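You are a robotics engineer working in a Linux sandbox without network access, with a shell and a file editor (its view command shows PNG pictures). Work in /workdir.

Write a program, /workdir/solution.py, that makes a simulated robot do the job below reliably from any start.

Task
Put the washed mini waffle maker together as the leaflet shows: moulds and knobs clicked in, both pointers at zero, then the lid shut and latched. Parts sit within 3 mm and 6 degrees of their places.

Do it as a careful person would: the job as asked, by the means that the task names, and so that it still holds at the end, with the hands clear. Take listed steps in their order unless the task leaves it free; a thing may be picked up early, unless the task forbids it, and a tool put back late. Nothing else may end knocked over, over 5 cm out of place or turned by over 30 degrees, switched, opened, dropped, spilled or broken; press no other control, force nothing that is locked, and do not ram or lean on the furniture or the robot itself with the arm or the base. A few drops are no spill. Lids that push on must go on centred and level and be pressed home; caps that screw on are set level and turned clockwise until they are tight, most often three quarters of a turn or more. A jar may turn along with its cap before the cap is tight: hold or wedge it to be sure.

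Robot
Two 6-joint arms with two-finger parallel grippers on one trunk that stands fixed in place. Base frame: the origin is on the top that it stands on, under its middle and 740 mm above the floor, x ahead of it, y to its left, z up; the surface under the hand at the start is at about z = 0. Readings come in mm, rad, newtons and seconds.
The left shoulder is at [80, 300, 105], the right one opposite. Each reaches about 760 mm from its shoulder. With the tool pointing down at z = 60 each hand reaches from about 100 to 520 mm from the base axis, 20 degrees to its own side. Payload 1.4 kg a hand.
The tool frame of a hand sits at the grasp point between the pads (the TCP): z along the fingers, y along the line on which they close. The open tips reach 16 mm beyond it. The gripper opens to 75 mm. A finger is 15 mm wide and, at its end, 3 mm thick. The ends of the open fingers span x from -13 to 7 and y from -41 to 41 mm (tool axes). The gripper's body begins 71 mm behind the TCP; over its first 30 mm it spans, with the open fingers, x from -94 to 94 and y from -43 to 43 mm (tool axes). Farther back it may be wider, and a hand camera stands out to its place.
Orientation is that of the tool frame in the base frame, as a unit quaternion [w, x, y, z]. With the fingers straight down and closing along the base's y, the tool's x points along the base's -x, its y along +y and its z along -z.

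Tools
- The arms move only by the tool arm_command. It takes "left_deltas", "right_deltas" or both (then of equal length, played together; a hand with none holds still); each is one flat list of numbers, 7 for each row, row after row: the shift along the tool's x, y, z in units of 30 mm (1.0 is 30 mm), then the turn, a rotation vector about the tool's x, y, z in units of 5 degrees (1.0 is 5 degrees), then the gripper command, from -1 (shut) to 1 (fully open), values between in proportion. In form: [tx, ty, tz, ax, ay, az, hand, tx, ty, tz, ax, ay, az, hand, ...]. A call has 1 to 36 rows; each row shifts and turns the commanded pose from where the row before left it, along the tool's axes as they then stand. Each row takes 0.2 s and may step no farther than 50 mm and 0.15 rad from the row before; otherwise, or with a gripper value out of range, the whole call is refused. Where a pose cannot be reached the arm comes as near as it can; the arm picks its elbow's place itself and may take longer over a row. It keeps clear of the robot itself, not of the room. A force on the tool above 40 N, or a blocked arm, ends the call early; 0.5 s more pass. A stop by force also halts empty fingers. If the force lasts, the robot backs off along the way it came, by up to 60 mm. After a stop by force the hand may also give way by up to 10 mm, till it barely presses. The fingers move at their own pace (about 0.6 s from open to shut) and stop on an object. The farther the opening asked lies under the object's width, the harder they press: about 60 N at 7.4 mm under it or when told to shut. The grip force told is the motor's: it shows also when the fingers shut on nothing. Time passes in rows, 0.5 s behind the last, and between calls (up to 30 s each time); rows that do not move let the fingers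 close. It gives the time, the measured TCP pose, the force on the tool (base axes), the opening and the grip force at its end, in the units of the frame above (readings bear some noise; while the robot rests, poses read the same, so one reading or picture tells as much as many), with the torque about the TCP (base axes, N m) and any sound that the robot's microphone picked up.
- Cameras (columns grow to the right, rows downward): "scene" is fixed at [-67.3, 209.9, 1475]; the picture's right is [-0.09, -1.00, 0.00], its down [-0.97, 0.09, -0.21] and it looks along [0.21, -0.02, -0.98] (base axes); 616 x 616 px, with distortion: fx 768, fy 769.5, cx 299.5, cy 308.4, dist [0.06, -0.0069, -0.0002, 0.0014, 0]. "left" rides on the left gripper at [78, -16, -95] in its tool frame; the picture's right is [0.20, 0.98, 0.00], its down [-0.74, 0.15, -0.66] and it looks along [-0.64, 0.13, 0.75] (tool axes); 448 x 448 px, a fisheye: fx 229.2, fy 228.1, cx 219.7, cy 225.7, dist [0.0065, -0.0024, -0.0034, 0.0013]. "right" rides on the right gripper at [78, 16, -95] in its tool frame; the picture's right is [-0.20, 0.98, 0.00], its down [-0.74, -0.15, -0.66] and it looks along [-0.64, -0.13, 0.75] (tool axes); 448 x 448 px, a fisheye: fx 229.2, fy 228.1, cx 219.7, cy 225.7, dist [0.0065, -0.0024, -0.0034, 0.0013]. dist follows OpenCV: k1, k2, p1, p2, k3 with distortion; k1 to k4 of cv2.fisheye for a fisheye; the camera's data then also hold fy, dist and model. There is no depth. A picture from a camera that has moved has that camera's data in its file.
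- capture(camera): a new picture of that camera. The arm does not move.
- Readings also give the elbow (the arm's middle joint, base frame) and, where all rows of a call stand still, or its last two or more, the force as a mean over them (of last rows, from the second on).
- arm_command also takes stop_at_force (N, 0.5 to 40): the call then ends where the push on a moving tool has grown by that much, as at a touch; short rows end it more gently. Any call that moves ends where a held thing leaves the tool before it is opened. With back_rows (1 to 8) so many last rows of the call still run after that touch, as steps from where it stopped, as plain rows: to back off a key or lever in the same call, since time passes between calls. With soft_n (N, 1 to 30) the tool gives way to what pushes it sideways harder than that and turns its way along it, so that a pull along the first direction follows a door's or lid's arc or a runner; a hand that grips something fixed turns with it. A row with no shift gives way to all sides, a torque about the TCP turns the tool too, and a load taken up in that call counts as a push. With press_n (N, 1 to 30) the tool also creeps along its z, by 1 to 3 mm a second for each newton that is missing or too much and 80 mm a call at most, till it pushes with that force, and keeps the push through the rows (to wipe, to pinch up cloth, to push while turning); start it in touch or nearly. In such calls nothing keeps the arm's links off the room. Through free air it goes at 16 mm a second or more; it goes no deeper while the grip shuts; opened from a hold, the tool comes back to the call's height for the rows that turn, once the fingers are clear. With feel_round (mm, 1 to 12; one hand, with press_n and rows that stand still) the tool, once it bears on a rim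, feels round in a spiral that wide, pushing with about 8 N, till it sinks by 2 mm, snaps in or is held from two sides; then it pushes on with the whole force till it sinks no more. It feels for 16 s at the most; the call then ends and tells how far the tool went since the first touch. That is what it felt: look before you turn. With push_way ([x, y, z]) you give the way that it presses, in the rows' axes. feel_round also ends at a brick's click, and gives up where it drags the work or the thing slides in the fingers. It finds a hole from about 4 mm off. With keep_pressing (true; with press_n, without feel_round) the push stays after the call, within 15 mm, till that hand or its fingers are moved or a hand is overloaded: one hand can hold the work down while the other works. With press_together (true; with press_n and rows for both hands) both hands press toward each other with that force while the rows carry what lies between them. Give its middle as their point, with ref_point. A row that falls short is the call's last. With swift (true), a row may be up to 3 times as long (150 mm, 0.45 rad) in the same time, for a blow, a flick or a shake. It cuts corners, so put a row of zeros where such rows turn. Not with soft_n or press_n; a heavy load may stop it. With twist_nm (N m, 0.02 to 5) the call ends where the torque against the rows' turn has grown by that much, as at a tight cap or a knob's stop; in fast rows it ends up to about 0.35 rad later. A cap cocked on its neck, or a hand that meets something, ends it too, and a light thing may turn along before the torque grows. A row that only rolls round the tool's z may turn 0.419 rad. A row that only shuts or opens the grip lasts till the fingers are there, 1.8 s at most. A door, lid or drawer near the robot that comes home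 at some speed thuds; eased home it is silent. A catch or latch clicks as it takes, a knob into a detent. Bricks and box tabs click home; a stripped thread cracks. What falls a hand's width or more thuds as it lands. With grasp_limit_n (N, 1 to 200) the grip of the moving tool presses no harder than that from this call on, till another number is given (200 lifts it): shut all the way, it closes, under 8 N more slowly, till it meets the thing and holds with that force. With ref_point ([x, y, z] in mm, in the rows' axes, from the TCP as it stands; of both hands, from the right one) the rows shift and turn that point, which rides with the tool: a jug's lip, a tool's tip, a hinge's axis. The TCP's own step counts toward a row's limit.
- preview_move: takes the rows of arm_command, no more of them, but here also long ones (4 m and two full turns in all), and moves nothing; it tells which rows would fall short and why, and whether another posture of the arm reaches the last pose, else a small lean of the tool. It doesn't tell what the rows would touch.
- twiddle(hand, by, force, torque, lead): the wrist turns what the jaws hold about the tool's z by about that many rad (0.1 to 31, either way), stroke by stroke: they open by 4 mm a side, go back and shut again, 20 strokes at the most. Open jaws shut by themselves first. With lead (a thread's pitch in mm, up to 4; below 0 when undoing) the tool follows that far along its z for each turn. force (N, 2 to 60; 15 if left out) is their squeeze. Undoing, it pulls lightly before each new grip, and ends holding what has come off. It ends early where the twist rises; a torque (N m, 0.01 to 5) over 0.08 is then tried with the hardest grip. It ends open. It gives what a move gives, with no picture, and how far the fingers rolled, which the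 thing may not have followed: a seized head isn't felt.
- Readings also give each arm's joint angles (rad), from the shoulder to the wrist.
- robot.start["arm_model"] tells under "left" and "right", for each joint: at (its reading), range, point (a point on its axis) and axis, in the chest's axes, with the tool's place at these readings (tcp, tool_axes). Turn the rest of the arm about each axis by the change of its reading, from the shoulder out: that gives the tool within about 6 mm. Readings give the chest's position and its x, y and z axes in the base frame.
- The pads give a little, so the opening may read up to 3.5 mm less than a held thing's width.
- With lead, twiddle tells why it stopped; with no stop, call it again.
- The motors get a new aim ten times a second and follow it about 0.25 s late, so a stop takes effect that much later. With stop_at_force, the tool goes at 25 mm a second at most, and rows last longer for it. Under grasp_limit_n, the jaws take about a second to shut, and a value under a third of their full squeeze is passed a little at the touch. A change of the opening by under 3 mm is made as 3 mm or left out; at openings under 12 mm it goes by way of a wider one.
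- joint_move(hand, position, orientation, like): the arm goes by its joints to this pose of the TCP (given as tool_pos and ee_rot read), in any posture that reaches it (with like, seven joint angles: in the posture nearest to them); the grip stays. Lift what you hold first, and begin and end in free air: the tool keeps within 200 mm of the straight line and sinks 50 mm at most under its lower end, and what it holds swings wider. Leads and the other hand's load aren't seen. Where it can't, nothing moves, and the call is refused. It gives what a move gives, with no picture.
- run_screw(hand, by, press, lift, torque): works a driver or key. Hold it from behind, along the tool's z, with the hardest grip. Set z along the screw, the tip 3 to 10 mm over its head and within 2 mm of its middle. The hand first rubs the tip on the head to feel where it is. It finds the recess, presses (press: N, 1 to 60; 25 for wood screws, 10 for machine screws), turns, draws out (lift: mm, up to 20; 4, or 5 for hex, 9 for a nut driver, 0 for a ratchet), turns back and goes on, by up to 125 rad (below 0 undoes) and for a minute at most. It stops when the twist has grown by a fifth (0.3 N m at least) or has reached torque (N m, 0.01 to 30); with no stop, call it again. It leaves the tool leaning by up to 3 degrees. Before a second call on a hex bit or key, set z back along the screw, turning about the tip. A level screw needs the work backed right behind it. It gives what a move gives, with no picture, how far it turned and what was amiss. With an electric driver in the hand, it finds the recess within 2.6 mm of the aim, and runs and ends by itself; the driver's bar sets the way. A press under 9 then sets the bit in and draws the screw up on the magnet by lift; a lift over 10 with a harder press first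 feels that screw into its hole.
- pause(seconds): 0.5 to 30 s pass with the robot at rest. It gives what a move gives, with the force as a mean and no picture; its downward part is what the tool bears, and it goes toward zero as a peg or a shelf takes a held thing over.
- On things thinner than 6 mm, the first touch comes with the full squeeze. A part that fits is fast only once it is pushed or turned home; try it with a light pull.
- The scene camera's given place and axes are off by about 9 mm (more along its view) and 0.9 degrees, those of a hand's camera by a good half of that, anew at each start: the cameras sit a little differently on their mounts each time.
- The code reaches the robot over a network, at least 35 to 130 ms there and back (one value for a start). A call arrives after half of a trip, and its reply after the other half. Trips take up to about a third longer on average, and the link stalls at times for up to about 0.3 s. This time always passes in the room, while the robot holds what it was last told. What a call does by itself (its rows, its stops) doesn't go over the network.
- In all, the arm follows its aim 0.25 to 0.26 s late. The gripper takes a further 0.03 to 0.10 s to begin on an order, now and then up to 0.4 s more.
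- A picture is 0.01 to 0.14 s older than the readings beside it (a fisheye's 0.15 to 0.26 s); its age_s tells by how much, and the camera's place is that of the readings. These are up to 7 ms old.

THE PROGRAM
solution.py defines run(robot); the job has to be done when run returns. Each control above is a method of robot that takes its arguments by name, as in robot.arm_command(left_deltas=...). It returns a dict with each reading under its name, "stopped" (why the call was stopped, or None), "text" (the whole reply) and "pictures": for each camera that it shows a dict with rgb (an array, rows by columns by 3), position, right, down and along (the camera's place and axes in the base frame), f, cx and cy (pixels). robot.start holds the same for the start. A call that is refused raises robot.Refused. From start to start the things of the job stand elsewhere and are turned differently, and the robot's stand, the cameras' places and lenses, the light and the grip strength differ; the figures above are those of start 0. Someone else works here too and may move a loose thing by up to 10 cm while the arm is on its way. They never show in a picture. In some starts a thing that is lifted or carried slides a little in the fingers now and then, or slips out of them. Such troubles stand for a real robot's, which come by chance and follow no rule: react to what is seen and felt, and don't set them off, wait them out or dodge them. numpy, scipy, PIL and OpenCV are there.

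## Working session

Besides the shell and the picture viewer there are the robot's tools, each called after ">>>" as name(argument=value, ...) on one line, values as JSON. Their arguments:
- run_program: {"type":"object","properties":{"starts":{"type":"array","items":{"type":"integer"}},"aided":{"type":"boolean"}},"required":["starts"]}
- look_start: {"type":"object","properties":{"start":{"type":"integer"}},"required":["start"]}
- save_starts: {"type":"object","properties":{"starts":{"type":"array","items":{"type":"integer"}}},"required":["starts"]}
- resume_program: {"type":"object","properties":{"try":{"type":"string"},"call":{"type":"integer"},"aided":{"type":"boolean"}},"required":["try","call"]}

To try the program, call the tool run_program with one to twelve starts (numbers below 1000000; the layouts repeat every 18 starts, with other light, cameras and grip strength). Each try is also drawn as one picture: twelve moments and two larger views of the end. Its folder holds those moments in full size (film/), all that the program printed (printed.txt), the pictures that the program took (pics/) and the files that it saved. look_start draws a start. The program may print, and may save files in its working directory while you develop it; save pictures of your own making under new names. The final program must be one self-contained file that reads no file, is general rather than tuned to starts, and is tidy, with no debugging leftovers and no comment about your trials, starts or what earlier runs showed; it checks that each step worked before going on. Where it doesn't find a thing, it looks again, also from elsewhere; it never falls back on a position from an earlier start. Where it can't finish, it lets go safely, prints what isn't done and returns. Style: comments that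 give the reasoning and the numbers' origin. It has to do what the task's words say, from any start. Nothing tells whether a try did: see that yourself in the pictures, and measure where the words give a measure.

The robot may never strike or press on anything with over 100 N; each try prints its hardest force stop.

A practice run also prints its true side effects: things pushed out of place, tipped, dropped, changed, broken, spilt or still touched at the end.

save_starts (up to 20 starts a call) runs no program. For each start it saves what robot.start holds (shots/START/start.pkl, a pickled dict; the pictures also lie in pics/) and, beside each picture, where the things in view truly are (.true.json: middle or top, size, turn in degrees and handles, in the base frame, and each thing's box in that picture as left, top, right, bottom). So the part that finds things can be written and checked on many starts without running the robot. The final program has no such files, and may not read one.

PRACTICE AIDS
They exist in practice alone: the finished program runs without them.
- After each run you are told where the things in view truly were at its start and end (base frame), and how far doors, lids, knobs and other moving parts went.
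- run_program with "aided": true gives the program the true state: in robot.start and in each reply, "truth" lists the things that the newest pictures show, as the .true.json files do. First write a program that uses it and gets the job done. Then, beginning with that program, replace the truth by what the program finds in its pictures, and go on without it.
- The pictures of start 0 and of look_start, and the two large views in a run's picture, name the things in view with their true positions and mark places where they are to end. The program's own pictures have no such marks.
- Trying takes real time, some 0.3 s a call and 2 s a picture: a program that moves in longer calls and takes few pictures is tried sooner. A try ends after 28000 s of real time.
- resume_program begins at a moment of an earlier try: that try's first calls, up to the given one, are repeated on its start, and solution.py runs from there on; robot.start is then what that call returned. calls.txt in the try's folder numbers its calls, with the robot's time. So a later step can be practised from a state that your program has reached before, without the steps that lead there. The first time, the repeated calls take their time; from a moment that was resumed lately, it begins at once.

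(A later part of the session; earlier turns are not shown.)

```bash
cd /workdir; cat src/80_job*
```

```text
# --------------------------------------------------------------------------- the job

CRUISE = 105.0              # the tool's height on the way: a held part clears the maker by 25 mm
FIRM = 200                  # the pads hold by friction of 0.4, so a push of 25 N needs the full grip
GENTLE = 20
LID_GRIP = 25
# Places to look from, high over whatever lies on the table: distance and direction from the arm's
# foot, swing of the heading, pitch, height, opening. The openings differ for calibrate_mount.
SURVEY = [(210, 20, 0, -15, 135, 50), (175, -10, 80, 0, 125, 75), (210, -35, 0, -15, 135, 75), (230, -60, 0, 0, 135, 25),
          (250, -78, 0, 0, 135, 75), (410, -68, 0, 0, 135, 50), (470, -45, 45, 0, 150, 0),
          (490, -32, -20, 0, 160, 0), (380, -42, 0, 0, 135, 75), (260, 4, -4, 3, 130, 75)]
# Places to look at the maker from, in its frame: place, heading, pitch.
MAKER_VIEWS = [((0, -40, 130), 0, 12), ((-170, -50, 120), 15, 0), ((-60, -75, 120), -65, 0),
               ((-30, -190, 110), 55, 0), ((10, -130, 170), 10, 25)]


class Job:
    def __init__(self, robot):
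        self.arm, self.parked = Arm(robot, "left"), Arm(robot, "right")
        self.room = Room([self.arm.foot, self.parked.foot])
        self.held = None            # the part in the fingers, in the tool's frame
        self.gripped = None         # its pose there when the fingers shut on it
        self.releases = 0           # how often the fingers have let go of a part
        self.flap, self.latched = 0.0, False

    # ---- getting about

    def go(self, q, tolerance=np.inf, opening=None):
        """Travel to q at a safe height; the fingers take the opening once they are up there. Where the
        direct way is tight, the wrist does its turning at a hub in front of the foot."""
        arm, solids = self.arm, self.room.solids()
        height = CRUISE + 35 * bool(self.room.lid)      # the shut lid stands 101 mm high
        up, down = arm.column(arm.q, height), arm.column(arm.backed(q), height)
        if opening not in (None, arm.opening):
            if len(up) > 1:
                arm.move(up[1:])
            arm.opening, up = opening, up[-1:]
        hub = arm.joints(tool_down((*(arm.foot + [280, -60 * arm.sign]), CRUISE + 20), -12 * arm.sign, 10))
        hubs = [np.r_[hub[:4], end[4:]] for end in (up[-1], down[-1])]
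        best = (-np.inf, None)
        for stations in ([], hubs[:1], hubs[1:], hubs, [hub]):
            path = arm.across([up[-1], *stations, down[-1]], height)
            # Empty fingers have got to their new opening after five rows.
            free = [clearance(arm, at, max(arm.opening, arm.width * (row < 5 or self.held is not None)), solids, self.held)
                    for row, at in enumerate([up[-1]] + path)]
            best = max(best, (min(free), path), key=lambda option: option[0])
            if min(free) >= min(10, free[0] - 0.5, free[-1] - 0.5):
                best = (min(free), path)
                break
        note("  tight way", best[0], free[0], free[-1]) if best[0] < 0 else None
        if best[0] < min(free[0], 0) - 12:      # twice the margins
            raise Trouble("the hand has no free way to (%.0f, %.0f, %.0f)" % tuple(arm.model(q)[:3, 3]))
        arm.settle(q, tolerance, up[1:] + best[1] + down[-2::-1])

    def reach(self, pose, margin=0.03):
        q = self.arm.joints(pose, margin)
        if q is None:
            raise Trouble("the arm does not reach (%.0f, %.0f, %.0f)" % tuple(pose[:3, 3]))
        return q

    def change_arms(self):
        """Park the arm where it began, and go on with the other one."""
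        self.go(self.arm.kin.rest, opening=75)
        self.arm, self.parked = self.parked, self.arm
        self.arm.sync()

    def let_go(self, opening):
        """Take the load off the fingers, so that they don't jump, then open them."""
        self.arm.move([(self.arm.q_aim + self.arm.q) / 2, self.arm.q])
        self.arm.grip(opening)

    def look_from(self, place, heading, pitch, opening=75):
        """A view from a pose, with more pitch if it takes that to reach; None if there's no room."""
        solids = self.room.solids()
        for extra in range(0, 30, 3):
            q = self.arm.joints(tool_down(place, heading, pitch + extra))
            if q is not None and clearance(self.arm, q, 75, solids, self.held) > 8:
                self.go(q, opening=opening if self.held is None else None)
                return self.arm.look()
        return None

    def survey(self, aside=0):
        """Views of the whole bench; aside turns the hand, which changes its shadows and the glare."""
        views = []
        for radius, azimuth, swing, pitch, z, opening in SURVEY:
            place = carry(flat(*self.arm.foot, azimuth), (radius, 0, z))
            views.append(self.look_from(place, azimuth + swing + aside, pitch, opening))
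        return [view for view in views + [self.look_into_gap()] if view]

    def maker_views(self):
        """Views of the maker from several sides."""
        for place, heading, pitch in MAKER_VIEWS:
            view = self.look_from(carry(self.room.maker, place), yaw_of(self.room.maker) + heading, pitch)
            if view:
                yield view

    def look_into_gap(self):
        if self.room.gap is not None:
            return self.look_from((*(self.room.gap - [15, 0]), 125), -15, 12)

    # ---- getting to know the place

    def explore(self):
        arm, room = self.arm, self.room
        arm.sync()
        views = self.survey()
        calibrate_mount(arm, views)
        room.maker = self.find_maker(views[-1])
        near = self.calibrate_on_maker()
        room.add_wall(*find_wall(views + near, room.maker)[1:])
        room.add_leaflets(*find_leaflets(views + near, room.maker, room.wall))
        note("maker", room.maker[:2, 3], yaw_of(room.maker), "wall", room.wall)
        for view in filter(None, views + near + [self.look_into_gap()]):
            self.take_stock(view)
        note(*[(part.kind.name[:4], *part.pose[:2, 3].round(), round(part.weight, 1)) for part in room.loose])

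    def calibrate_on_maker(self):
        """Calibrate the arm and find the maker's exact place; returns the views that served."""
        arm, room = self.arm, self.room
        for _ in range(3):      # a maker that is moved meanwhile spoils the round
            views, sightings = [], []
            for view in self.maker_views():
                fit = Fit(lambda pose: [maker_sight(view, pose)], room.maker, LOOSE, (10, 6, 4, 3, 2, 2))
                if fit.share < 0.7:
                    fit = search_maker(view)
                if fit.share > 0.6:
                    views.append(view)
                    sightings.append((view.q, inv(fit.pose) @ view.camera))
                    room.maker, error = calibrate_arm(arm, sightings)
            note("calibrated", len(sightings), error if sightings else 0)
            if len(sightings) > 2 and error < 2:
                return views
        raise Trouble("the views of the maker do not agree")

    def calibrate_on_mould(self, mould):
        """Calibrate the right arm, which has no good view of the maker, on a mould that the left one has seen.
        At first the two disagree by up to 30 mm, so it draws near in steps, each of which corrects its frame."""
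        arm = self.arm
        views = [self.look_from((*arm.foot + [300, 40 * i], 140), 5 * i, 0, opening)
                 for i, opening in enumerate((75, 50, 0, 25, 50, 75))]
        calibrate_mount(arm, [view for view in views if view])
        azimuth, misses = polar(arm, mould.pose[:3, 3])[1], 0
        for short, z in ((160, 125), (110, 105), (70, 90)):
            view = self.look_from(mould.pose[:3, 3] + carry(spin(z=azimuth), (-short, 0, z)), azimuth, 15)
            fit = view and search_mould(view, mould.pose)
            note("  mould", *([fit.share, fit.count, to_six(inv(mould.pose) @ fit.pose) * [1, 1, 1, 57, 57, 57], arm.q] if fit else []))
            if fit and fit.share > 0.55 and fit.count > 30:
                seen = calibrate_arm(arm, [(view.q, inv(fit.pose) @ view.camera)])[0]
                arm.base = shift(*(mould.pose - seen)[:2, 3]) @ arm.base
                note("  tuned", arm.offsets * 1000, to_six(arm.base))
            elif (misses := misses + 1) > 1:
                raise Trouble("the right hand's camera does not find the far mould")

    def find_maker(self, view):
        """Search for the maker in this view, and else from other places over the bench."""
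        for x, y in ((330, 340), (380, 250), (280, 380), (300, 200)):
            fit = view and search_maker(view, self.room.seated, self.held)
            if fit and fit.share > 0.55 and fit.count > 60:
                return flat(*fit.pose[:2, 3], yaw_of(fit.pose))
            view = self.look_from((x, y, 130), 0, 3)
        raise Trouble("the waffle maker is not to be seen")

    def sight_maker(self, view):
        """The maker's pose as this view has it, or None if it isn't where it was. What is left of
        the arm's errors is the same for the maker and the fingers, so it drops out."""
        room = self.room

        def fit_from(guess):
            return Fit(lambda pose: [maker_sight(view, pose, room.seated, self.held)], guess, (6, 6, 3, 1, 1, 1.5),
                       (10, 6, 4, 3, 2, 2))

        # In poor light a true fit finds 0.4 of the marks; one that has caught on the wrong rims, up to as many.
        fit = fit_from(room.maker)
        if 0.3 < fit.share < 0.5:
            fit = max([fit] + [fit_from(room.maker @ shift(*carry(spin(z=turn), (12, 0, 0)))) for turn in range(0, 360, 60)],
                      key=lambda fit: fit.count)
        note("  maker", fit.share, fit.count, to_six(inv(room.maker) @ fit.pose) * [1, 1, 1, 57, 57, 57])
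        if fit.share < 0.38 or fit.count < 30:
            return None
        room.maker = flat(*fit.pose[:2, 3], yaw_of(fit.pose))
        return fit.pose

    def strays(self, view, kind):
        """What look like parts of this kind that lie unseated on the maker: on the rims, or on other
        parts. The maker has many edges, so these finds have no weight yet."""
        room, found = self.room, []
        solids = np.array(room.fixed + room.maker_solids())
        known = [room.maker @ part.pose for part in room.seated if part.kind is kind]
        for z in (FLOOR + 2, FLOOR + 14):
            for part in find_on_maker(view, kind, z, solids):
                x, y, _ = carry(inv(room.maker), part.pose[:3, 3])
                if -160 < x < 110 and -270 < y < 85 and all(gap(part.pose, pose) > 12 for pose in known):
                    found.append(Part(kind, part.pose))
        return found

    def take_stock(self, view, fresh=False, stray=None):
        """Add what a view shows to the list of loose parts. A fresh view outweighs older ones.
        Parts of the stray kind are looked for on the maker, too."""
        room = self.room
        blockers = room.standing()
        found = [part for part in find_parts(view, blockers) if room.owns(part)]
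        for part in self.strays(view, stray) if stray else ():
            if all(gap(part.pose, other.pose) > 20 or not other.on_maker for other in room.loose):
                room.loose.append(part)
        for part in room.loose if fresh else ():     # what should show and doesn't, has gone
            rim = part.outline() + [0, 0, part.kind.height]
            if (not (part.on_maker or part.kind.fallen) and all(gap(part.pose, other.pose) > 25 for other in found) and
                    view.shows(view.camera, rim).all() and gap(part.pose, view.camera) < 170 and
                    not hidden(blockers, view.camera[:3, 3], rim).any()):
                part.weight = min(part.weight / 3, 1.0)
        for part in found:
            if part.weight > SURE:
                room.rightmost = min(room.rightmost, part.pose[1, 3])
            rivals = [other for other in room.loose if distances(other.solid()[None], part.pose[None, :3, 3])[0] < 10
                      or distances(part.solid()[None], other.pose[None, :3, 3])[0] < 10]
            for other in rivals:
                if other.kind is part.kind:
                    agree = part.weight < 0.8 and gap(part.pose, other.pose) < 8
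                    if other.weight > 2 * part.weight and (agree or not fresh):
                        part.pose = other.pose
                    part.weight += other.weight
                    part.peak = max(part.weight, other.peak)
            if all(other.kind is part.kind or other.weight < part.weight or fresh and part.weight > 0.8
                   for other in rivals):
                room.loose = [other for other in room.loose if other not in rivals] + [part]
        return [part for part in found if part in room.loose]

    def seek_fallen(self, views, kind, count):
        """Add up to so many faint finds that look most like fallen parts of a kind. Which way one
        faces does not show, so the way is assumed that the hand can deal with."""
        room = self.room
        found = [part for view in views for part in find_fallen(view, kind, room.standing()) if room.owns(part)]
        for part in sorted(found, key=lambda part: -sum(other.weight for other in found if gap(part.pose, other.pose) < 10)):
            known = [other for other in room.loose if other.weight > SURE or other.kind.fallen]
            if count and all(gap(part.pose, other.pose) > 25 for other in known):
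                note("FALLEN", part.kind.name, part.pose[:2, 3], yaw_of(part.pose), part.weight)
                room.loose.append(Part(part.kind, part.pose @ spin(z=0 if rightings(self.arm, room, part, part) else 180)))
                count -= 1

    def views_of(self, place, count):
        """Close views of a place, each from another side."""
        for q in viewpoints(self.arm, self.room, place, count):
            self.go(q, opening=75)
            yield self.arm.look()

    def examine(self, part, views):
        """Tell from views of several sides how a part lies that may have tumbled; returns it so, or None."""
        room = self.room
        others = [other for other in room.loose if other is not part]
        seen = as_it_lies(views, part, room.standing(), [other for other in others if other.weight > SURE])
        room.loose = others + [seen] * (seen is not None)
        return seen

    def inspect(self, part):
        """Look at a part from close by, from more than one side if need be. If it isn't there, it
        is struck off. One on the maker has to show in the same place from two sides."""
        room, views, sighted, sure = self.room, [], [], part.peak > SURE and not part.on_maker
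        if room.doubtful(part):
            return self.examine(part, list(self.views_of(part.pose[:3, 3], 3)))
        for view in self.views_of(part.pose[:3, 3], 3):
            views.append(view)
            found = self.strays(view, part.kind) if part.on_maker else self.take_stock(view, fresh=True)
< truncated lines 263-419 >
...        return False
        self.change_arms()
        self.calibrate_on_mould(mould)
        drag = plan_drag(right, room, mould, good, left)
        if drag:
            self.drag(mould, *drag)
        self.change_arms()
        return bool(drag)

    def drag(self, part, hold, way):
        """Slide a part over the table. In a mould the fingers bear down; a small part would tip or
        wedge on a finger under that push, so the hand keeps its height instead."""
        arm = self.arm
        note("drag", way)
        self.take_hold(part, hold)
        start, length = arm.pose @ TIP, np.linalg.norm(way)
        if part.kind is MOULD:
            arm.press(3)
            for _ in range(8):
                tip = arm.pose @ TIP
                left = length - (tip - start)[:3, 3] @ way / length
                note("  left", left, carry(arm.pose, TIP[:3, 3])[2] - part.pose[2, 3], arm.force)
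                if left < 5 or arm.press(3, way * min(left, 60) / length, int(min(left, 60) / 6) + 2)["stopped"]:
                    break
                if (tip - arm.pose @ TIP)[2, 3] > 8:        # off the mould: it was left behind on this stretch
                    start = start + arm.pose @ TIP - tip
                    break
        else:
            for trail in arm.follow(arm.line(arm.pose, shift(*way) @ arm.pose, 8.0), 6, 15):
                note("  slid", trail, (arm.pose @ TIP - start)[:3, 3], arm.force, arm.width)
                if trail > 20:
                    break
        part.pose = shift(*(arm.pose @ TIP - start)[:2, 3]) @ part.pose
        if hold.width is not None:
            if (arm.pose @ TIP - start)[2, 3] > 2:
                arm.press(2, rows=3)
            arm.grip(hold.opening)
        arm.rise(25)

    def pick(self, part, plan):
        arm, kind = self.arm, part.kind
        self.come_down(part, spin(z=plan.turn) @ plan.grip, min(plan.width + 12, 75))
        off = to_six(inv(arm.pose) @ part.pose @ spin(z=plan.turn) @ plan.grip)
        arm.grip(0, 6, grasp_limit_n=FIRM if kind.clicks else GENTLE)
        note("  gripped", arm.width, off * [1, 1, 1, 57, 57, 57])
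        if abs(arm.width + 1 - plan.width) > 3.5:
            raise Trouble("the fingers closed to %.1f mm on the %s" % (arm.width, kind.name))
        # The pads centre the part and square it; only what is off in their own plane remains.
        self.gripped = from_six(off * [1, 0, 1, 0, 1, 0]) @ inv(plan.grip)
        self.held = Part(kind, self.gripped)
        self.room.loose.remove(part)

    def check_grip(self):
        if self.arm.width < self.held.kind.half[0]:
            raise Trouble("the %s has slipped from the fingers" % self.held.kind.name)

    def sight_held(self, view):
        """Measure how the part sits in the fingers: it may slide and tip in the plane of the pads."""
        held, mount, pads = self.held, self.arm.mount, shift(z=12)
        inner = inv(pads) @ self.gripped
        self.check_grip()

        # Only a mould shows enough edges to tell its distance from the camera; of the others it is
        # taken that they slide downward if at all.
        spread = (4, 1, 4, 1, 5, 1) if held.kind is MOULD else (0.7, 0.7, 2.5, 1, 1.5, 2)

        def fit_from(start, rim):
            def sights(pose):
                return [(view, mount, moved(inner, part_sight(view, mount, held.kind, pose @ inner, rim=rim)[2]))]
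            return Fit(sights, pads, spread, (6, 4, 3, 2, 2), start)

        fits = [fit_from(start, rim) for start in (pads, held.pose @ inv(inner)) for rim in held.kind.rims]
        if max(fit.share for fit in fits) < 0.55:
            fits += [fit_from(shift(x * spread[0], 0, z) @ pads, rim)
                     for x in (-1, 0, 1) for z in (-4, 0, 4, 8) for rim in held.kind.rims]
        fit = max(fits, key=lambda fit: fit.count)
        off = to_six(inv(pads) @ fit.pose)
        note("  held", fit.share, fit.count, len(fits), off * [1, 1, 1, 57, 57, 57])
        if fit.share < 0.3 and held.kind is CUP:    # its one edge fades in dim light; true_up checks the outcome
            held.pose = self.gripped
        elif (fit.share < (0.42 if held.kind is MOULD else 0.3) or abs(np.degrees(off[4])) > 6 or
              not held.kind.clicks and abs(off[2]) > 3.6):
            raise Trouble("the %s has shifted in the fingers" % held.kind.name)
        else:
            held.pose = fit.pose @ inner

    def line_up(self, goal):
        """Bring the held part HOVER over its seat; returns the joint angles that seat it and the
        maker's pose."""
        arm, room = self.arm, self.room
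        self.go(arm.above(self.reach(room.maker @ goal @ inv(self.held.pose)), 35), 3)
        for _ in range(6):
            view = arm.look()
            self.sight_held(view)
            maker = self.sight_maker(view)
            if maker is None:
                room.maker = self.find_maker(view)
                self.go(arm.above(self.reach(room.maker @ goal @ inv(self.held.pose)), 35), 3)
                continue
            q = self.reach(maker @ goal @ inv(self.held.pose))
            miss = to_six(inv(arm.model(arm.above(q, HOVER))) @ arm.pose)
            miss = max(np.linalg.norm(miss[:3]), 40 * np.linalg.norm(miss[3:]))     # 40 mm: a part's corner
            if miss > 0.7:
                arm.settle(arm.above(q, HOVER), 0.6 if miss < 10 else 1.5)
            if miss < 4:
                return q, maker
        raise Trouble("the %s does not come to rest over its seat" % self.held.kind.name)

    def put(self, plan):
        """Lower the held part into its seat, press it home if it clicks, and let go. A steel part is
        not pressed: that would only push the soft hand aside."""
        arm, kind = self.arm, self.held.kind
        # A part that stays on the rim is tried a little nearer and farther: the camera judges that worst.
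        for nudge in (0, -1.2, 1.2):
            q, maker = self.line_up(plan.goal @ shift(*nudge * plan.grip[:2, 0]))
            snaps = arm.snaps
            arm.descend(q)
            height = (inv(maker @ plan.goal) @ arm.pose @ self.held.pose)[2, 3]
            note("  down", to_six(inv(maker @ plan.goal) @ arm.pose @ self.held.pose) * [1, 1, 1, 57, 57, 57])
            if height > 7.5:        # the rim is 4 mm high, and the parts are guided to about 1.5
                raise Trouble("the %s stays %.0f mm over its seat" % (kind.name, height))
            if not kind.clicks or arm.snaps > snaps or arm.press_home():
                return self.release(plan.width + 8)
            arm.rise(HOVER)
        arm.snags.append(arm.model(q))
        raise Trouble("the %s does not go into its seat" % kind.name)

    def release(self, opening):
        self.arm.grip(opening)
        self.held, self.releases = None, self.releases + 1
        self.arm.rise(25)

    def close_views(self, part):
        """Views of a part in the maker, each with the part's seat as it shows there: the first from where
        the hand is, if that is over it, then from other sides."""
        arm, room = self.arm, self.room
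        over = gap(arm.pose, room.maker @ part.pose) < 20
        first = [arm.look()] if over else []
        for view in itertools.chain(first, self.views_of((room.maker @ part.pose)[:3, 3], 3 - over)):
            yield view, self.locate(view) @ part.pose

    def lie_of(self, part):
        """How a steel part lies in its seat's frame, or None if it isn't seen there. The rim of a tilted
        part is only some two pixels off, so a doubtful view is followed by others."""
        poses, total, weight = lies(part.kind), 0, 1e-6
        for view, seat in self.close_views(part):
            scores, share = rim_light(view, inv(seat) @ view.camera, part.kind, poses)
            total, weight = total + scores * share, weight + share
            note("  lie", share, scores[0], scores[1:].max(), poses[1 + scores[1:].argmax()][:3, 3])
            if total[0] > 0.4 * weight and total[0] - total[1:].max() > 0.03:
                return poses[0]
        # An empty seat scores under 0.3 for flat; for a tilted part, flat falls behind by 0.1 or more.
        if total[0] > 0.35 * weight and total[0] - total[1:].max() > -0.05 * weight:
            return poses[0]
        return poses[np.argmax(total)] if np.max(total) > 0.45 * max(weight, 1) else None

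    def reading_of(self, knob):
        """How far a seated knob's pointer is from zero (degrees): the mean of two views if the first is not near it."""
        turns = []
        for view, seat in self.close_views(knob):
            turn = pointer_of(view, view.camera, seat)[0]
            fit = fit_part(view, knob.kind, seat @ spin(z=turn), sink=0.3)
            note("  reading", fit.share, fit.count, turn, to_six(inv(seat) @ fit.pose) * [1, 1, 1, 57, 57, 57])
            if fit.share > 0.5 and fit.count > 15:
                turns.append(yaw_of(inv(seat) @ fit.pose))
                if len(turns) == 2 or abs(turns[0]) < 2:
                    break
        if not turns:
            raise Trouble("the %s is not seen on its shaft" % knob.kind.name)
        return np.mean(turns)

    def true_up(self, part):
        """See that a knob points to zero, or that a steel part lies flat in its seat. If not, take hold
        of it where it is and ease it there. A steel part that won't go in is taken out again."""
        arm, room, kind = self.arm, self.room, part.kind
        for tries_left in range(5, -1, -1):
            lie = spin(z=self.reading_of(part)) if kind.clicks else self.lie_of(part)
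            if lie is not None and lie[2, 3] == 0 and abs(yaw_of(lie)) < 3 + 2 * (tries_left < 3):     # the task allows 6
                return
            here = part.pose if lie is None else part.pose @ flat(*lie[:2, 3], yaw_of(lie))
            there = Part(kind, room.maker @ here)
            plans = (plan_move(arm, room, there, part.pose, squeeze=squeeze) for squeeze in (0, 2, 4))
            plan = next((plan for plan in plans if plan.grip is not None), None)
            if plan is None:
                break
            self.straddle(here @ spin(z=plan.turn) @ plan.grip, plan.width + 10)
            if not kind.clicks:     # after a trouble it is then set aside, or looked for
                self.held, self.gripped = Part(kind, inv(plan.grip)), inv(plan.grip)
            self.pinch(plan.width, 2 * GENTLE if kind.clicks else GENTLE)
            if lie is None or not tries_left:
                break
            # The seat's wall stops a tilted part, so it may be moved a little too far.
            way = (room.maker @ part.pose - room.maker @ here)[:2, 3]
            arm.creep(way * max(1, 1.7 / (np.linalg.norm(way) + 1e-6)) * (not kind.clicks), -yaw_of(lie) * kind.clicks)
            self.release(plan.width + 8)
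        raise Trouble("the %s does not sit right" % kind.name)

    def put_back(self):
        """Set the held part down on a free spot. It may have slid in the fingers, so the last stretch is felt."""
        arm, held = self.arm, Part(self.held.kind, self.gripped)
        spot = free_spot(arm, self.room, held, min(arm.width + 12, 75))
        if spot is None:
            raise Trouble("there is no room to set the %s down" % held.kind.name)
        note("set down at", spot[:2, 3])
        q = self.reach(spot)
        self.go(arm.above(q, 30), 2)
        self.check_grip()
        arm.descend(arm.above(q, 10))
        arm.press(3, rows=8)
        note("  set", arm.pose[:3, 3] - spot[:3, 3])
        self.room.loose.append(Part(held.kind, spot @ held.pose, 1.0))
        self.release(min(arm.width + 12, 75))

    def recover(self):
        """After a trouble, get the hand free and empty. If a part has slipped out, look for it and return it."""
        arm, lost = self.arm, None
        if self.held is not None:
            arm.grip(0, 6)
            if arm.width < self.held.kind.half[0]:
                lost, self.held = Part(self.held.kind, arm.pose @ self.held.pose), None
        if self.held is None:
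            arm.grip(min(arm.width + 10, 75))
        if arm.pose[2, 3] < CRUISE - 15:
            arm.rise(25)
        else:
            arm.sync()
        if self.held is not None:
            self.put_back()
        if arm.side == "right":
            self.change_arms()
        if lost is not None:
            note("LOST at", lost.pose[:3, 3], carry(inv(self.room.maker), lost.pose[:3, 3]))
            self.room.tumbles.append(lost)
            views = list(self.views_of(np.r_[lost.pose[:2, 3], FLOOR], 2))
            for view in views:
                self.take_stock(view, fresh=True, stray=lost.kind.upright)
            self.seek_fallen(views, lost.kind.upright, 1)
        return lost

    def install(self, kind, seat, placed=None):
        """Fill one seat, or check the part that has been placed in it, with further tries after a trouble."""
        troubled, self.arm.snags = False, []
        for _ in range(10):
            try:
                if troubled and self.recover() and not kind.clicks and self.lie_of(Part(kind, seat)) is not None:
                    placed = Part(kind, seat)       # it has slipped into its seat
                troubled = False
                if placed is None:
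                    if cramped(self.arm, self.room, kind, seat):
                        self.clear_way()
                        self.make_room()
                    part, plan = self.choose(kind, seat)
                    if part is None:
                        break
                    note(kind.name, seat[:2, 3], "from", part.pose[:2, 3], "cost", plan.cost, "pitch", np.degrees(np.arccos(-plan.grip[2, 2])))
                    self.pick(part, plan)
                    self.put(plan)
                    placed = Part(kind, plan.goal)
                if kind is not MOULD:       # a mould that has snapped in can't sit wrong
                    self.true_up(placed)
                self.room.seated.append(placed)
                return
            except Trouble as trouble:
                print("Trying again:", trouble)
                note("TROUBLE", trouble)
                troubled, placed = True, placed if self.held is None else None
        raise Trouble("a %s could not be put into its seat" % kind.name)

    def empty_seats(self):
        return [(kind, seat) for kind, seat in SEATS if all(gap(seat, part.pose) > 5 for part in self.room.seated)]

    def assemble(self):
        """Fill the seats in the leaflet's order. Then look over the parts that merely stand in theirs, till
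        the fingers have had nothing to correct and so can't have upset any."""
        for kind, seat in self.empty_seats():
            self.install(kind, seat)
        for _ in range(3):
            releases = self.releases
            for part in [part for part in self.room.seated if not part.kind.clicks]:
                self.room.seated.remove(part)
                self.install(part.kind, part.pose, part)
            if self.releases == releases:
                break
```

```bash
cd /workdir; sed -n 260,422p src/80_job.py
```

```text
        for view in self.views_of(part.pose[:3, 3], 3):
            views.append(view)
            found = self.strays(view, part.kind) if part.on_maker else self.take_stock(view, fresh=True)
            found = [seen for seen in found if seen.kind is part.kind and gap(seen.pose, part.pose) < 30]
            if not found and sure:      # steel may mirror its surroundings so that it takes a hint to see it
                fit = fit_part(view, part.kind, part.pose, room.standing())
                note("  hint", part.kind.name, fit.share, fit.count, gap(fit.pose, part.pose))
                if fit.share > 0.55 and fit.count > 14:
                    part.pose, part.weight = levelled(fit.pose), 1.0
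                    return part
            for seen in found:
                if not part.on_maker:
                    return seen
                if any(np.linalg.norm((seen.pose - other.pose)[:3, 3]) < 5 for other in sighted):
                    part.pose, part.weight = seen.pose, 1.0
                    return part
            sighted += found
            if not sure and not sighted:      # a faint find is worth only one look
                break
        if sure:
            return self.examine(part, views)
        room.loose = [other for other in room.loose if other is not part]
        return None

    # ---- one part

    def choose(self, kind, seat):
        """A loose part of this kind that has just been seen, and a plan for it."""
        arm, room = self.arm, self.room
        searches, tried, room.heeded = [0, -45, 45], [], SURE
        for _ in range(30):
            # Those on the maker, fallen over or by its handle come first, then the handy ones; faint finds are last.
            handle = room.maker @ shift(y=-295)
            parts = sorted((part for part in room.loose if part.kind.upright is kind and
                            all(gap(part.pose, pose) > 20 for pose in tried)),
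                           key=lambda part: (not part.on_maker, not part.kind.fallen, part.weight < SURE, part.peak < SURE,
                                             gap(part.pose, handle) > 70, abs(polar(arm, part.pose[:3, 3])[0] - 330)))
            if not parts:
                if not searches:
                    break
                views = self.survey(searches.pop(0))
                for view in views:
                    self.take_stock(view, fresh=True)
                for view in self.maker_views():
                    self.take_stock(view, fresh=True, stray=kind)
                    views.append(view)
                self.seek_fallen(views, kind, 2)
                room.tumbles += [Part(kind, part.pose) for part in room.loose if part.kind is kind and part.weight > SURE]
                tried, arm.snags, self.parked.snags = [], [], []
                room.heeded = 3 * SURE      # a false find may be what bars the way
                continue
            part = next((part for part in parts if part.on_maker or part.kind.fallen or
                         part.weight > SURE and plan_move(arm, room, part, seat, part).grip is not None), parts[0])
            part = self.inspect(part)
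            if part is None:
                continue
            if part.kind.fallen:
                tried += [] if self.turn_over(part) else [part.pose]
                continue
            plan = plan_move(arm, room, part, seat, part)
            if plan.grip is not None:
                return part, plan
            if part.on_maker or not self.move_aside(
                    part, lambda there: plan_move(arm, room, there, seat, part).grip is not None):
                tried.append(part.pose)
        return None, None

    def refit(self, part):
        """Measure a part again from where the hand hovers; returns how far it was off."""
        room, view = self.room, self.arm.look()
        solids = np.array(room.maker_solids())
        if part.on_maker and not part.kind.clicks:      # the fingers hide some of its rim
            seen = next((seen.pose for seen in find_on_maker(view, part.kind, part.pose[2, 3], solids, 1.0)
                         if gap(seen.pose, part.pose) < 7), part.pose)
            part.pose = seen @ spin(z=180 * (abs(yaw_of(inv(seen) @ part.pose)) > 90))
            return 0.0
        fit = fit_part(view, part.kind, part.pose, solids, (12, 8, 5, 3, 2, 2))
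        if fit.share < 0.6:
            near = [flat(*pose[:2, 3], yaw_of(part.pose), pose[2, 3]) for kind, pose, _ in candidates(view, part.pose[2, 3])
                    if kind is part.kind and gap(pose, part.pose) < 25]
            fit = max([fit] + [fit_part(view, part.kind, guess, solids) for guess in [fit.pose] + near],
                      key=lambda fit: fit.count)
        note("  refit", fit.share, fit.count, to_six(inv(part.pose) @ fit.pose) * [1, 1, 1, 57, 57, 57])
        if fit.share < (0.42 if part.kind.upright is TROUGH else 0.5) or fit.count < 7:
            if part.kind.fallen:    # it has just been measured from three sides
                return 0.0
            raise Trouble("the %s is not seen under the hand" % part.kind.name)
        off, part.pose = gap(part.pose, fit.pose), levelled(fit.pose)
        return off

    def come_down(self, part, offset, opening):
        """Bring the tool down to a pose in a part's frame, guided by the camera."""
        arm, hover = self.arm, max(22, part.kind.height + 8 - (offset @ TIP)[2, 3])
        try:
            self.go(arm.above(self.reach(part.pose @ offset), hover), 2, opening)
            for _ in range(3):
                off = self.refit(part)
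                q = self.reach(part.pose @ offset)
                arm.settle(arm.above(q, hover), 1)
                if off < 5:
                    break
            # Shut fingers are only to get into a mould's hollow, where they may land on its studs.
            stopped = arm.descend(q)["stopped"]
            note("  came down", (arm.pose - arm.model(q))[:3, 3], arm.lifters(q))
            if stopped or arm.pose[2, 3] > arm.model(q)[2, 3] + (5.5 if opening else 10):
                raise Trouble("the fingers met something over the %s" % part.kind.name)
        except Trouble:
            arm.snags += [part.pose @ offset] * (not part.on_maker)
            raise

    def take_hold(self, part, hold):
        arm = self.arm
        note("hold", part.kind.name, part.pose[:2, 3], hold.opening, hold.width, "lean", np.degrees(np.arccos(-hold.pose[2, 2])), "cost", hold.cost)
        self.come_down(part, inv(part.pose) @ hold.pose, hold.opening)
        arm.snags.append(arm.pose)      # should the part stay where it is, another hold is tried next
        if hold.width is not None:
            arm.grip(0, 6, grasp_limit_n=GENTLE)
            note("  gripped", arm.width)
            if arm.width < hold.width / 2:
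                raise Trouble("the fingers missed the %s" % part.kind.name)

    def move_aside(self, part, good):
        """Slide a part to where good(part) holds, or else lift it to a free spot; returns whether there was a way."""
        arm, room = self.arm, self.room
        drag = plan_drag(arm, room, part, good, arm)
        if drag:
            self.drag(part, *drag)
            return True
        ways = [] if room.overhangs(part) else holds(arm, room, part, to_lift=True)
        return (self.lift_aside(part, [(hold, Part(part.kind, inv(hold.pose) @ hold.squared)) for hold in ways]) or
                part.kind is MOULD and self.fetch(part, good))

    def lift_aside(self, part, ways):
        """Lift a part to a free spot by one of the first ways, each a hold and the part as it is then
        in the fingers; returns whether one of them served."""
        for hold, held in ways[:3]:
            if free_spot(self.arm, self.room, held, min(hold.width + 12, 75)) is not None:
                self.take_hold(part, hold)
                self.held, self.gripped = held, held.pose
                self.room.loose.remove(part)
                self.put_back()
                return True
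        return False

    def turn_over(self, part):
        """Give a fallen part a quarter turn, or bring it to where that can be done; returns whether there was a way."""
        def ways(there):
            return rightings(self.arm, self.room, there, part)

        if not self.lift_aside(part, ways(part)):
            return self.move_aside(part, ways)
        self.room.tumbles.append(self.room.loose[-1])
        return True

    def fetch(self, mould, good):
        """Let the right arm slide a mould over to the left one; returns whether there was a way."""
        left, right, room = self.arm, self.parked, self.room
        place = mould.pose[:3, 3]
        if polar(left, place)[0] < 600 or polar(right, place)[0] > 680:      # each arm's reach ends at about 660
            return False
        self.change_arms()
        self.calibrate_on_mould(mould)
        drag = plan_drag(right, room, mould, good, left)
```

```bash
cd /workdir; cat src/85_lid.py; cat src/60_room.py
```

```text
    # ---- the lid and the latch

    def straddle(self, grip, opening):
        """Bring the open fingers down to this pose of the tool in the maker's frame."""
        arm, room = self.arm, self.room
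        self.go(arm.above(self.reach(room.maker @ grip), 35), 3, opening)
        for _ in range(3):
            before = room.maker
            q = self.reach(self.locate(arm.look()) @ grip)
            if gap(before @ grip, room.maker @ grip) < 10:
                break
            self.go(arm.above(q, 35), 3)
        arm.settle(arm.above(q, 25), 1)
        if arm.descend(q)["stopped"]:
            raise Trouble("the fingers met something at the maker")
        note("straddle", to_six(inv(room.maker @ grip) @ arm.pose) * [1, 1, 1, 57, 57, 57])

    def pinch(self, width, force):
        """Shut the fingers on a piece of the maker that is so wide."""
        arm, play = self.arm, self.arm.opening - width
        arm.grip(0, 6, grasp_limit_n=force)
        note("pinch", arm.width)
        if not -4 < arm.width - width < play / 2:       # pads that stand askew read wider
            raise Trouble("the fingers closed to %.1f mm on the maker, not to %d" % (arm.width, width))

    def locate(self, view):
        """The maker's pose from a close view; if it isn't where it was, it is searched for."""
        room = self.room
        maker = self.sight_knobs(view) if room.lid else self.sight_maker(view)
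        if maker is None and room.lid:
            raise Trouble("the knobs of the shut maker are not where they were")
        if maker is None:
            maker = room.maker = self.find_maker(view)
        return maker

    def sight_knobs(self, view):
        """The maker's pose from its two knobs, which the shut lid doesn't hide, or None."""
        room = self.room
        knobs = [part for part in room.seated if part.kind.period == 360]
        span = gap(knobs[0].pose, knobs[1].pose)

        def sights(pose):
            marks = np.vstack([moved(knob.pose, part_sight(view, view.camera, knob.kind, pose @ knob.pose)[2])
                               for knob in knobs])
            return [(view, view.camera, marks)]

        # One knob, which may be all that the fingers leave in view, confirms the maker where it was.
        fit = Fit(sights, room.maker, (6, 6, 1.5, 0.3, 0.3, 1.5), (6, 4, 3, 2, 2))
        note("  knobs", fit.share, fit.count, to_six(inv(room.maker) @ fit.pose) * [1, 1, 1, 57, 57, 57])
        if fit.share < 0.6 or fit.count < 20:
            spots = [pose[:3, 3] for kind, pose, _ in candidates(view, knobs[0].pose[2, 3]) if kind is TIMER]
            guesses = [flat(*(a + b)[:2] / 2, np.degrees(np.arctan2(b[0] - a[0], a[1] - b[1]))) @ shift(-knobs[0].pose[0, 3])
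                       for a, b in itertools.permutations(spots, 2) if a[1] > b[1] and abs(np.linalg.norm(a - b) - span) < 6]
            fit = max((Fit(sights, guess, (6, 6, 1.5, 0.3, 0.3, 4), (6, 4, 3, 2, 2)) for guess in guesses + [room.maker]),
                      key=lambda fit: fit.count)
            note("  knobs", fit.share, fit.count, len(guesses), to_six(inv(room.maker) @ fit.pose) * [1, 1, 1, 57, 57, 57])
            if fit.share < 0.5 or fit.count < 35:
                return None
        room.maker = flat(*fit.pose[:2, 3], yaw_of(fit.pose))
        return fit.pose

    def clear_way(self):
        """Move aside the loose parts that the pull on the maker would hem in."""
        room = self.room
        for _ in range(6):
            part = next((part for part in room.loose if part.weight > SURE and room.in_the_way(part)), None)
            if part is None:
                return
            part = self.inspect(part)
            if part and room.in_the_way(part) and not self.move_aside(part, lambda there: True):
                return

    def make_room(self):
        """Draw the maker from the wall by its handle, and square it to the wall, till the hand has room."""
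        arm, room = self.arm, self.room
        for _ in range(2):
            if not room.pull():
                return
            self.straddle(handle_grasp(*plan_lid(arm, room)[0]), 60)
            self.pinch(42, 2 * LID_GRIP)
            start, before = arm.pose, room.maker
            # The wrist gives way by some 6 mm before the maker follows.
            goals = [shift(y=-6) @ room.drawn() @ handle_grasp(0, 4, skew) for skew in range(0, 27, 2)]
            goal = next((goal for goal in goals if arm.joints(goal, 0.04) is not None), goals[-1])
            for _ in arm.follow(arm.line(start, goal, 6.0), 5, 45):
                note("  pull", _, arm.pose[:3, 3] - start[:3, 3], arm.force)
                # The maker trails its handle like a cart, so the way across turns it.
                x, y = carry(inv(before), [start[:3, 3], arm.pose[:3, 3]]).T[:2]
                room.maker = before @ flat(0, y[1] - y[0], np.degrees((x[0] - x[1]) / y[0]))
            self.let_go(60)
            arm.rise(35)
            self.locate(arm.look())
            room.pulled += before[1, 3] - room.maker[1, 3]

    def swing_lid(self):
        """Lead the lid over by its handle, and ease it home as far as the hand has room."""
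        arm, room = self.arm, self.room
        way = plan_lid(arm, room)
        if way[-1, 0] < 150:
            raise Trouble("the hand has no room to shut the lid")
        self.straddle(handle_grasp(*way[0]), 60)
        self.pinch(42, LID_GRIP)
        note("lid to", way[-1], way[:, 1].min(), way[:, 1].max(), way[:, 2].max())
        path = np.array([self.reach(room.maker @ handle_grasp(*step), -0.03) for step in way])
        squeeze = np.interp(way[:, 2], (0, 5), (LID_GRIP, 10))      # pads that stand askew twist the handle
        at = 0
        for tries_left in (2, 1, 0):
            try:
                for _ in arm.follow(path[at + 1:], 10, force=squeeze[at + 1:]):
                    note("  lid", _, *[(np.degrees(np.arctan2(z, -y)) + 97.4) % 360 - 90 for x, y, z in [carry(inv(room.maker @ HINGE) @ arm.pose, (-1, 0, 6))]], *[(np.hypot(y, z) - 194.9, x) for x, y, z in [carry(inv(room.maker @ HINGE) @ arm.pose, (-1, 0, 6))]], arm.force, arm.width)
                    if arm.width < 30:
                        raise Trouble("the handle slipped from the fingers")
                break
            except Trouble:
                at = np.argmin([np.linalg.norm((arm.model(q) - arm.pose)[:3, 3]) for q in path])
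                upright = (way[:, 0] > 45) & (way[:, 0] < 145)      # about there the hinge's friction holds the lid
                room.lid = 180.0 * (way[at, 0] > 45)
                if not upright[at]:
                    raise
                if not (tries_left and self.catch_lid(path[at])):
                    self.tip_lid(path[upright])
                    raise
        room.lid = 180.0
        if way[-1, 0] > 174:
            arm.press(5, rows=8)
            arm.grip(60)
        else:
            self.let_go(60)
        arm.rise(35)

    def catch_lid(self, q):
        """Take the handle again where it got away; returns whether it was still there."""
        arm = self.arm
        if arm.width < 30:
            arm.grip(75)
            list(arm.follow([q], 3))
            arm.grip(0, 6, grasp_limit_n=GENTLE)
        note("  caught", arm.width)
        return arm.width > 30

    def tip_lid(self, arc):
        """A lid that may be standing would block the arm. The open fingers pass back along this arc
        of the handle, and the shut ones forward again, which tips it shut."""
        arm = self.arm
        arm.grip(75)
        arm.move(list(arc[np.abs(arc - arm.q).max(1).argmin()::-1]))
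        arm.grip(0)
        arm.move(list(np.linspace(arc[:-1], arc[1:], 2, endpoint=False, axis=1).reshape(-1, 6)))

    def look_at_front(self):
        """Find the maker by its knobs, and see whether the lid hides the base's seats."""
        room = self.room
        for place, heading in (((-140, 10, 130), 80), ((-150, -20, 150), 45), ((-180, -30, 170), 20)):
            view = self.look_from(carry(room.maker, place), yaw_of(room.maker) + heading, 10)
            if view and self.sight_knobs(view) is not None:
                room.lid = 180.0 if self.sight_maker(view) is None else 0.0
                return
        raise Trouble("the maker's knobs are not to be seen")

    def lift_flap(self):
        """Raise the latch's flap by its sides, till the fingers would meet the lid."""
        arm, room = self.arm, self.room
        # Near its own foot the arm has no room for the camera behind the fingers, unless it turns aside.
        choice = first_clear(arm, room, flap_grasp, (0, 55), itertools.product((0, -8, -16, -24, -30), (25, 32, 18)), 42)
        note("flap", choice)
        self.straddle(flap_grasp(self.flap, *choice), 42)
        self.pinch(30, 30)
        angles = np.arange(56, self.flap, -8)[::-1]
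        for _ in arm.follow([self.reach(room.maker @ flap_grasp(angle, *choice)) for angle in angles], 4, 55):
            x, z = carry(inv(room.maker @ LATCH) @ arm.pose, (2, 0, 10))[::2]
            note("  flap", _, "a", np.degrees(np.arctan2(z, -x)) - 4.6, "r", np.hypot(x, z) - 25.1, arm.force, arm.width)
            if arm.width < 24:
                raise Trouble("the latch's flap slipped from the fingers")
            self.flap = max(np.degrees(np.arctan2(z, -x)) - 5, 0)
        self.let_go(44)
        arm.rise(30)

    def push_flap(self):
        """Push the flap upright with the side of the shut fingers. Its catch resists over the last
        8 degrees, so the fingers aim beyond upright and the push grows till it clicks."""
        arm, room = self.arm, self.room
        choice = first_clear(arm, room, flap_push, (40, 90), itertools.product((90, -90, -70, 70, -50, 50), (14, 22)), 0)
        first = shift(-7) @ flap_push(40, *choice)
        self.go(arm.above(self.reach(room.maker @ first), 35), 3, 0)
        q = self.reach(self.locate(arm.look()) @ first)
        arm.settle(arm.above(q, 25), 1.5)
        arm.descend(q)
        clicks = arm.clicks
        list(arm.follow([self.reach(room.maker @ flap_push(angle, *choice)) for angle in range(40, 90, 8)], 3, 45))
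        # Each joint's command now gains by what that joint lacks, some 1.5 N a call, so the soft wrist keeps its lean.
        beyond = self.reach(room.maker @ shift(10) @ flap_push(90, *choice))
        for _ in range(30):
            home = arm.clicks > clicks          # one more push takes it right home
            arm.move(list(np.linspace(arm.q_aim, arm.q_aim + 0.7 * (beyond - arm.q), 4)[1:]))
            note("  lean", carry(inv(room.maker) @ arm.pose @ inv(flap_push(90, *choice)), (-118, 0, 77)), np.degrees(np.arcsin((inv(room.maker) @ arm.pose)[0, 2])), arm.force)
            if home or np.linalg.norm(arm.force) > 34 or gap(arm.pose, arm.model(beyond)) < 1.5:    # the robot stops at 40 N
                break
        resisted = np.linalg.norm(arm.force) > 10
        self.let_go(0)
        self.latched = arm.clicks > clicks
        self.flap = 80.0 if self.latched or resisted else 0.0       # else it wasn't in the way
        arm.slide(room.maker[:3, 0] * -20, 3)
        arm.rise(30)
        if not self.latched:
            raise Trouble("the latch did not click")

    def close(self):
        """Shut the lid and latch it; each round begins with what the last look has shown."""
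        room, troubled = self.room, False
        for _ in range(7):
            try:
                if troubled:
                    self.recover()
                    self.look_at_front()
                troubled = False
                if not room.lid:
                    if plan_lid(self.arm, room)[-1, 0] < 178:
                        self.make_room()
                    self.swing_lid()
                    self.look_at_front()
                elif self.flap < 35:
                    self.lift_flap()
                else:
                    self.push_flap()
                    return
            except Trouble as trouble:
                print("Trying again:", trouble)
                note("TROUBLE", trouble)
                troubled = True
        raise Trouble("the lid could not be shut and latched")

    # ---- the end

    def withdraw(self):
        """Let go of anything held, and take the hand away from the maker."""
        self.recover()
        self.go(self.reach(tool_down((*(self.arm.foot + [250, -130]), 150), -25, 15)), opening=75)

    def undone(self):
        missing = [kind.name for kind, _ in self.empty_seats()]
        return (["%s (%d) not seated" % (name, missing.count(name)) for name in dict.fromkeys(missing)] +
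                ["lid not shut"] * (not self.room.lid) + ["lid not latched"] * (not self.latched))


def run(robot):
    job = Job(robot)
    for steps in ((job.explore, job.assemble, job.close), (job.withdraw,)):
        try:
            for step in steps:
                step()
        except Trouble as trouble:
            print("Stopped:", trouble)
    print("Not done: " + ", ".join(job.undone()) if job.undone() else "Done: all parts seated, lid shut and latched.")
# --------------------------------------------------------------------------- the room
# The hand as points with a radius, in the tool's axes. The radii hold a margin that grows with the
# distance from the fingertips, which is all that the camera guides.

# Sections of a finger: z, x of its sloping front edge (the back edge is at 7), thickness, margin.
SECTIONS = np.array([(-64, -85, 28, 5), (-47, -85, 28, 5), (-35, -51, 19, 4), (-24, -41, 14, 3), (-12, -30, 8, 2),
                     (-3, -21, 6, 1), (6, -13, 4.5, 0), (16, -3, 3, 0)])
FINGER = np.array([(x, y, z, margin) for z in np.r_[16:-30:-5, -35, -41, -47, -64]
                   for front, thick, margin in [[np.interp(z, SECTIONS[:, 0], column) for column in SECTIONS.T[1:]]]
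                   for x in np.linspace(front, 7, int((7 - front) / (8 + 2 * margin)) + 2) for y in (0, thick)])
PALM = np.array([(x, y, z, 6) for x in (-94, -60, -26, 8) for y in (-43, 0, 43) for z in (-62, -82)] +
                [(-44, 0, z, 36) for z in (-100, -130, -160)] +         # the roll joint's housing
                [(85, -16, -95, 23), (50, -16, -95, 18)])               # the camera and its stalk
TABLE = solid(np.eye(4), (-900, 900), (-900, 900), (-99, 0))
WALL_ROOM = 158.0           # from the maker's middle: what the hand needs to ease the lid home
MOST_PULL = 38.0            # the maker may not end 50 mm from where it stood


def hinged(angle):
    """How the lid has moved, in the maker's frame, when it is raised by this angle (180 is shut)."""
    return HINGE @ spin(x=-angle) @ inv(HINGE)


def arm_points(arm, q, opening):
    """Points (x, y, z, radius) of the hand and of the wrist, whose motor stands out 90 mm."""
    pose, axes, points = arm.kin.chain(q + arm.offsets)
    finger = FINGER + [0, opening / 2, 0, 0]
    hand = np.vstack([finger, finger * [1, -1, 1, 1], PALM])
    middle = points[5] + axes[5] * ((points[4] - points[5]) @ axes[5])
    ring = [middle + 90 * arm.sign * axes[4] + 32 * (np.cos(a) * axes[3] + np.sin(a) * np.cross(axes[4], axes[3]))
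            for a in np.arange(8) * np.pi / 4]
    places = np.vstack([carry(pose @ arm.mirror, hand[:, :3]), ring, points[3], (points[2] + points[3]) / 2])
    return np.column_stack([carry(arm.base, places), np.r_[hand[:, 3], [6] * 8, 48, 40]])


class Room:
    """What is known of the surroundings, to keep the arm clear of them."""

    def __init__(self, feet):
        self.maker, self.lid = None, 0.0
        self.loose, self.seated = [], []        # in the base frame and in the maker's
        self.tumbles = []                       # parts where they were dropped, turned over or found again
        self.heeded = SURE                      # the least weight of the loose parts that the arm avoids
        self.rightmost = np.inf                 # y of the part that lies farthest to the right
        self.border = -np.inf                   # y at which the neighbour's place begins
        self.gap = None                         # the middle of the gap between the leaflets
        self.wall = None                        # y of the side wall
        self.pulled = 0.0                       # how far the maker has been drawn from it
        # The robot's mast, and the plate and the housing of each arm's foot.
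        self.fixed = ([solid(np.eye(4), (-50, 50), (-50, 50), (0, 400), 50)] +
                      [solid(shift(*foot), (-35, 35), (-100, 100), (0, 5)) for foot in feet] +
                      [solid(shift(*foot), (-40, 40), (-40, 40), (0, 110), 40) for foot in feet])

    def add_wall(self, y, slope):
        self.wall = y
        self.fixed.append(solid(flat(self.maker[0, 3], y, np.degrees(slope)), (-900, 900), (-2, 300), (0, 900)))

    def add_leaflets(self, x, left_end, right_start):
        """Two leaflets on deep stands, in one plane with a gap between. The right one is the neighbour's."""
        self.gap, self.border = np.array([x, (left_end + right_start) / 2]), right_start
        for ys in ((left_end - 6, 900), (-900, right_start + 6)):
            self.fixed.append(solid(shift(x) @ spin(y=LEAN), (-5, 250), ys, (-140, 305)))

    def maker_solids(self, lid=None):
        pose, turned = self.maker, self.maker @ hinged(self.lid if lid is None else lid)
        return [solid(pose, (-151, 104), (-77, 77), (0, 38), 10),           # the base
                solid(pose, (-90, 98), (-105, -78), (20, 56)),              # the hinge
                solid(turned, (-102, 102), (-260.5, -105), (2, 36), 10),
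                solid(turned, (-112, -100), (-198, -169), (29, 35)),        # the lid's tab
                solid(turned, (-21, 21), (-294, -258), (20, 33)),           # its handle
                solid(pose, (-147, -113), (-15, 15), (38, 54))]             # the latch

    def owns(self, part):
        """Whether a find lies ahead of the robot and on this side of the neighbour's place. The table's
        edge and the neighbour's dishes may pass for small parts."""
        x, y = part.pose[:2, 3]
        return x > 30 and y > self.border + (-80 if part.kind.upright is MOULD else 30)

    def doubtful(self, part):
        """Whether a part on the table may not be upright. One that drops ends within 150 mm of the hand."""
        return part.kind.fallen or not part.on_maker and any(
            other.kind.upright is part.kind and gap(other.pose, part.pose) < 150 for other in self.tumbles)

    def overhangs(self, part):
        """Whether the open lid's tab or handle would catch a part as it is lifted off the table."""
        return not part.on_maker and distances(np.array(self.maker_solids()[3:5]), part.outline() + [0, 0, 30]).min() < 6

    def pull(self):
        """How far the maker may yet be drawn from the wall, to give the hand room."""
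        length = min(WALL_ROOM - (self.wall - self.maker[1, 3]), MOST_PULL - self.pulled)
        return length * (length > 5)

    def drawn(self, share=1.0):
        """The maker's pose after this share of the pull, which also squares it to the wall."""
        return shift(y=-share * self.pull()) @ self.maker @ spin(z=-share * max(yaw_of(self.maker), 0) * (self.pull() > 0))

    def in_the_way(self, part):
        """Whether the pull would bring the lid or its handle so near to a part that no finger fits between."""
        solids, rim = np.array(self.maker_solids()), part.outline() + [0, 0, 25]
        now, *later = (distances(solids, carry(self.maker @ inv(self.drawn(share)), rim)).min() for share in (0, 0.5, 1))
        return not part.on_maker and min(later) < np.clip(now - 3, 5, 18)

    def standing(self):
        """All but the loose parts."""
        if self.maker is None:
            return np.array(self.fixed)
        seated = [part.solid(self.maker @ hinged(self.lid if part.pose[1, 3] < HINGE[1, 3] else 0))
                  for part in self.seated]
        shafts = [solid(self.maker @ shift(-130, y), (-4, 4), (-4, 4), (38, 49), 4) for y in (-46.6, 46.6)]
        return np.array(self.fixed + self.maker_solids() + shafts + seated)

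    def things(self, without=None):
        loose = [part.solid() for part in self.loose if part is not without and part.weight > self.heeded]
        return np.vstack([self.standing(), *loose])

    def solids(self, without=None):
        return np.vstack([TABLE, self.things(without)])


def clearance(arm, q, opening, solids, held=None):
    """Least distance of the arm, and of the part in its fingers, from the solids, from the other arm
    and from its own shoulder, less the margins."""
    points = arm_points(arm, q, opening)
    if held is not None:
        outline = carry(arm.model(q), held.outline())
        points = np.vstack([points, np.column_stack([outline, np.zeros(len(outline))])])
    return min((distances(np.vstack([solids, arm.neighbour]), points[:, :3]) - points[:, 3]).min(), arm.leeway(q) - 3)
```

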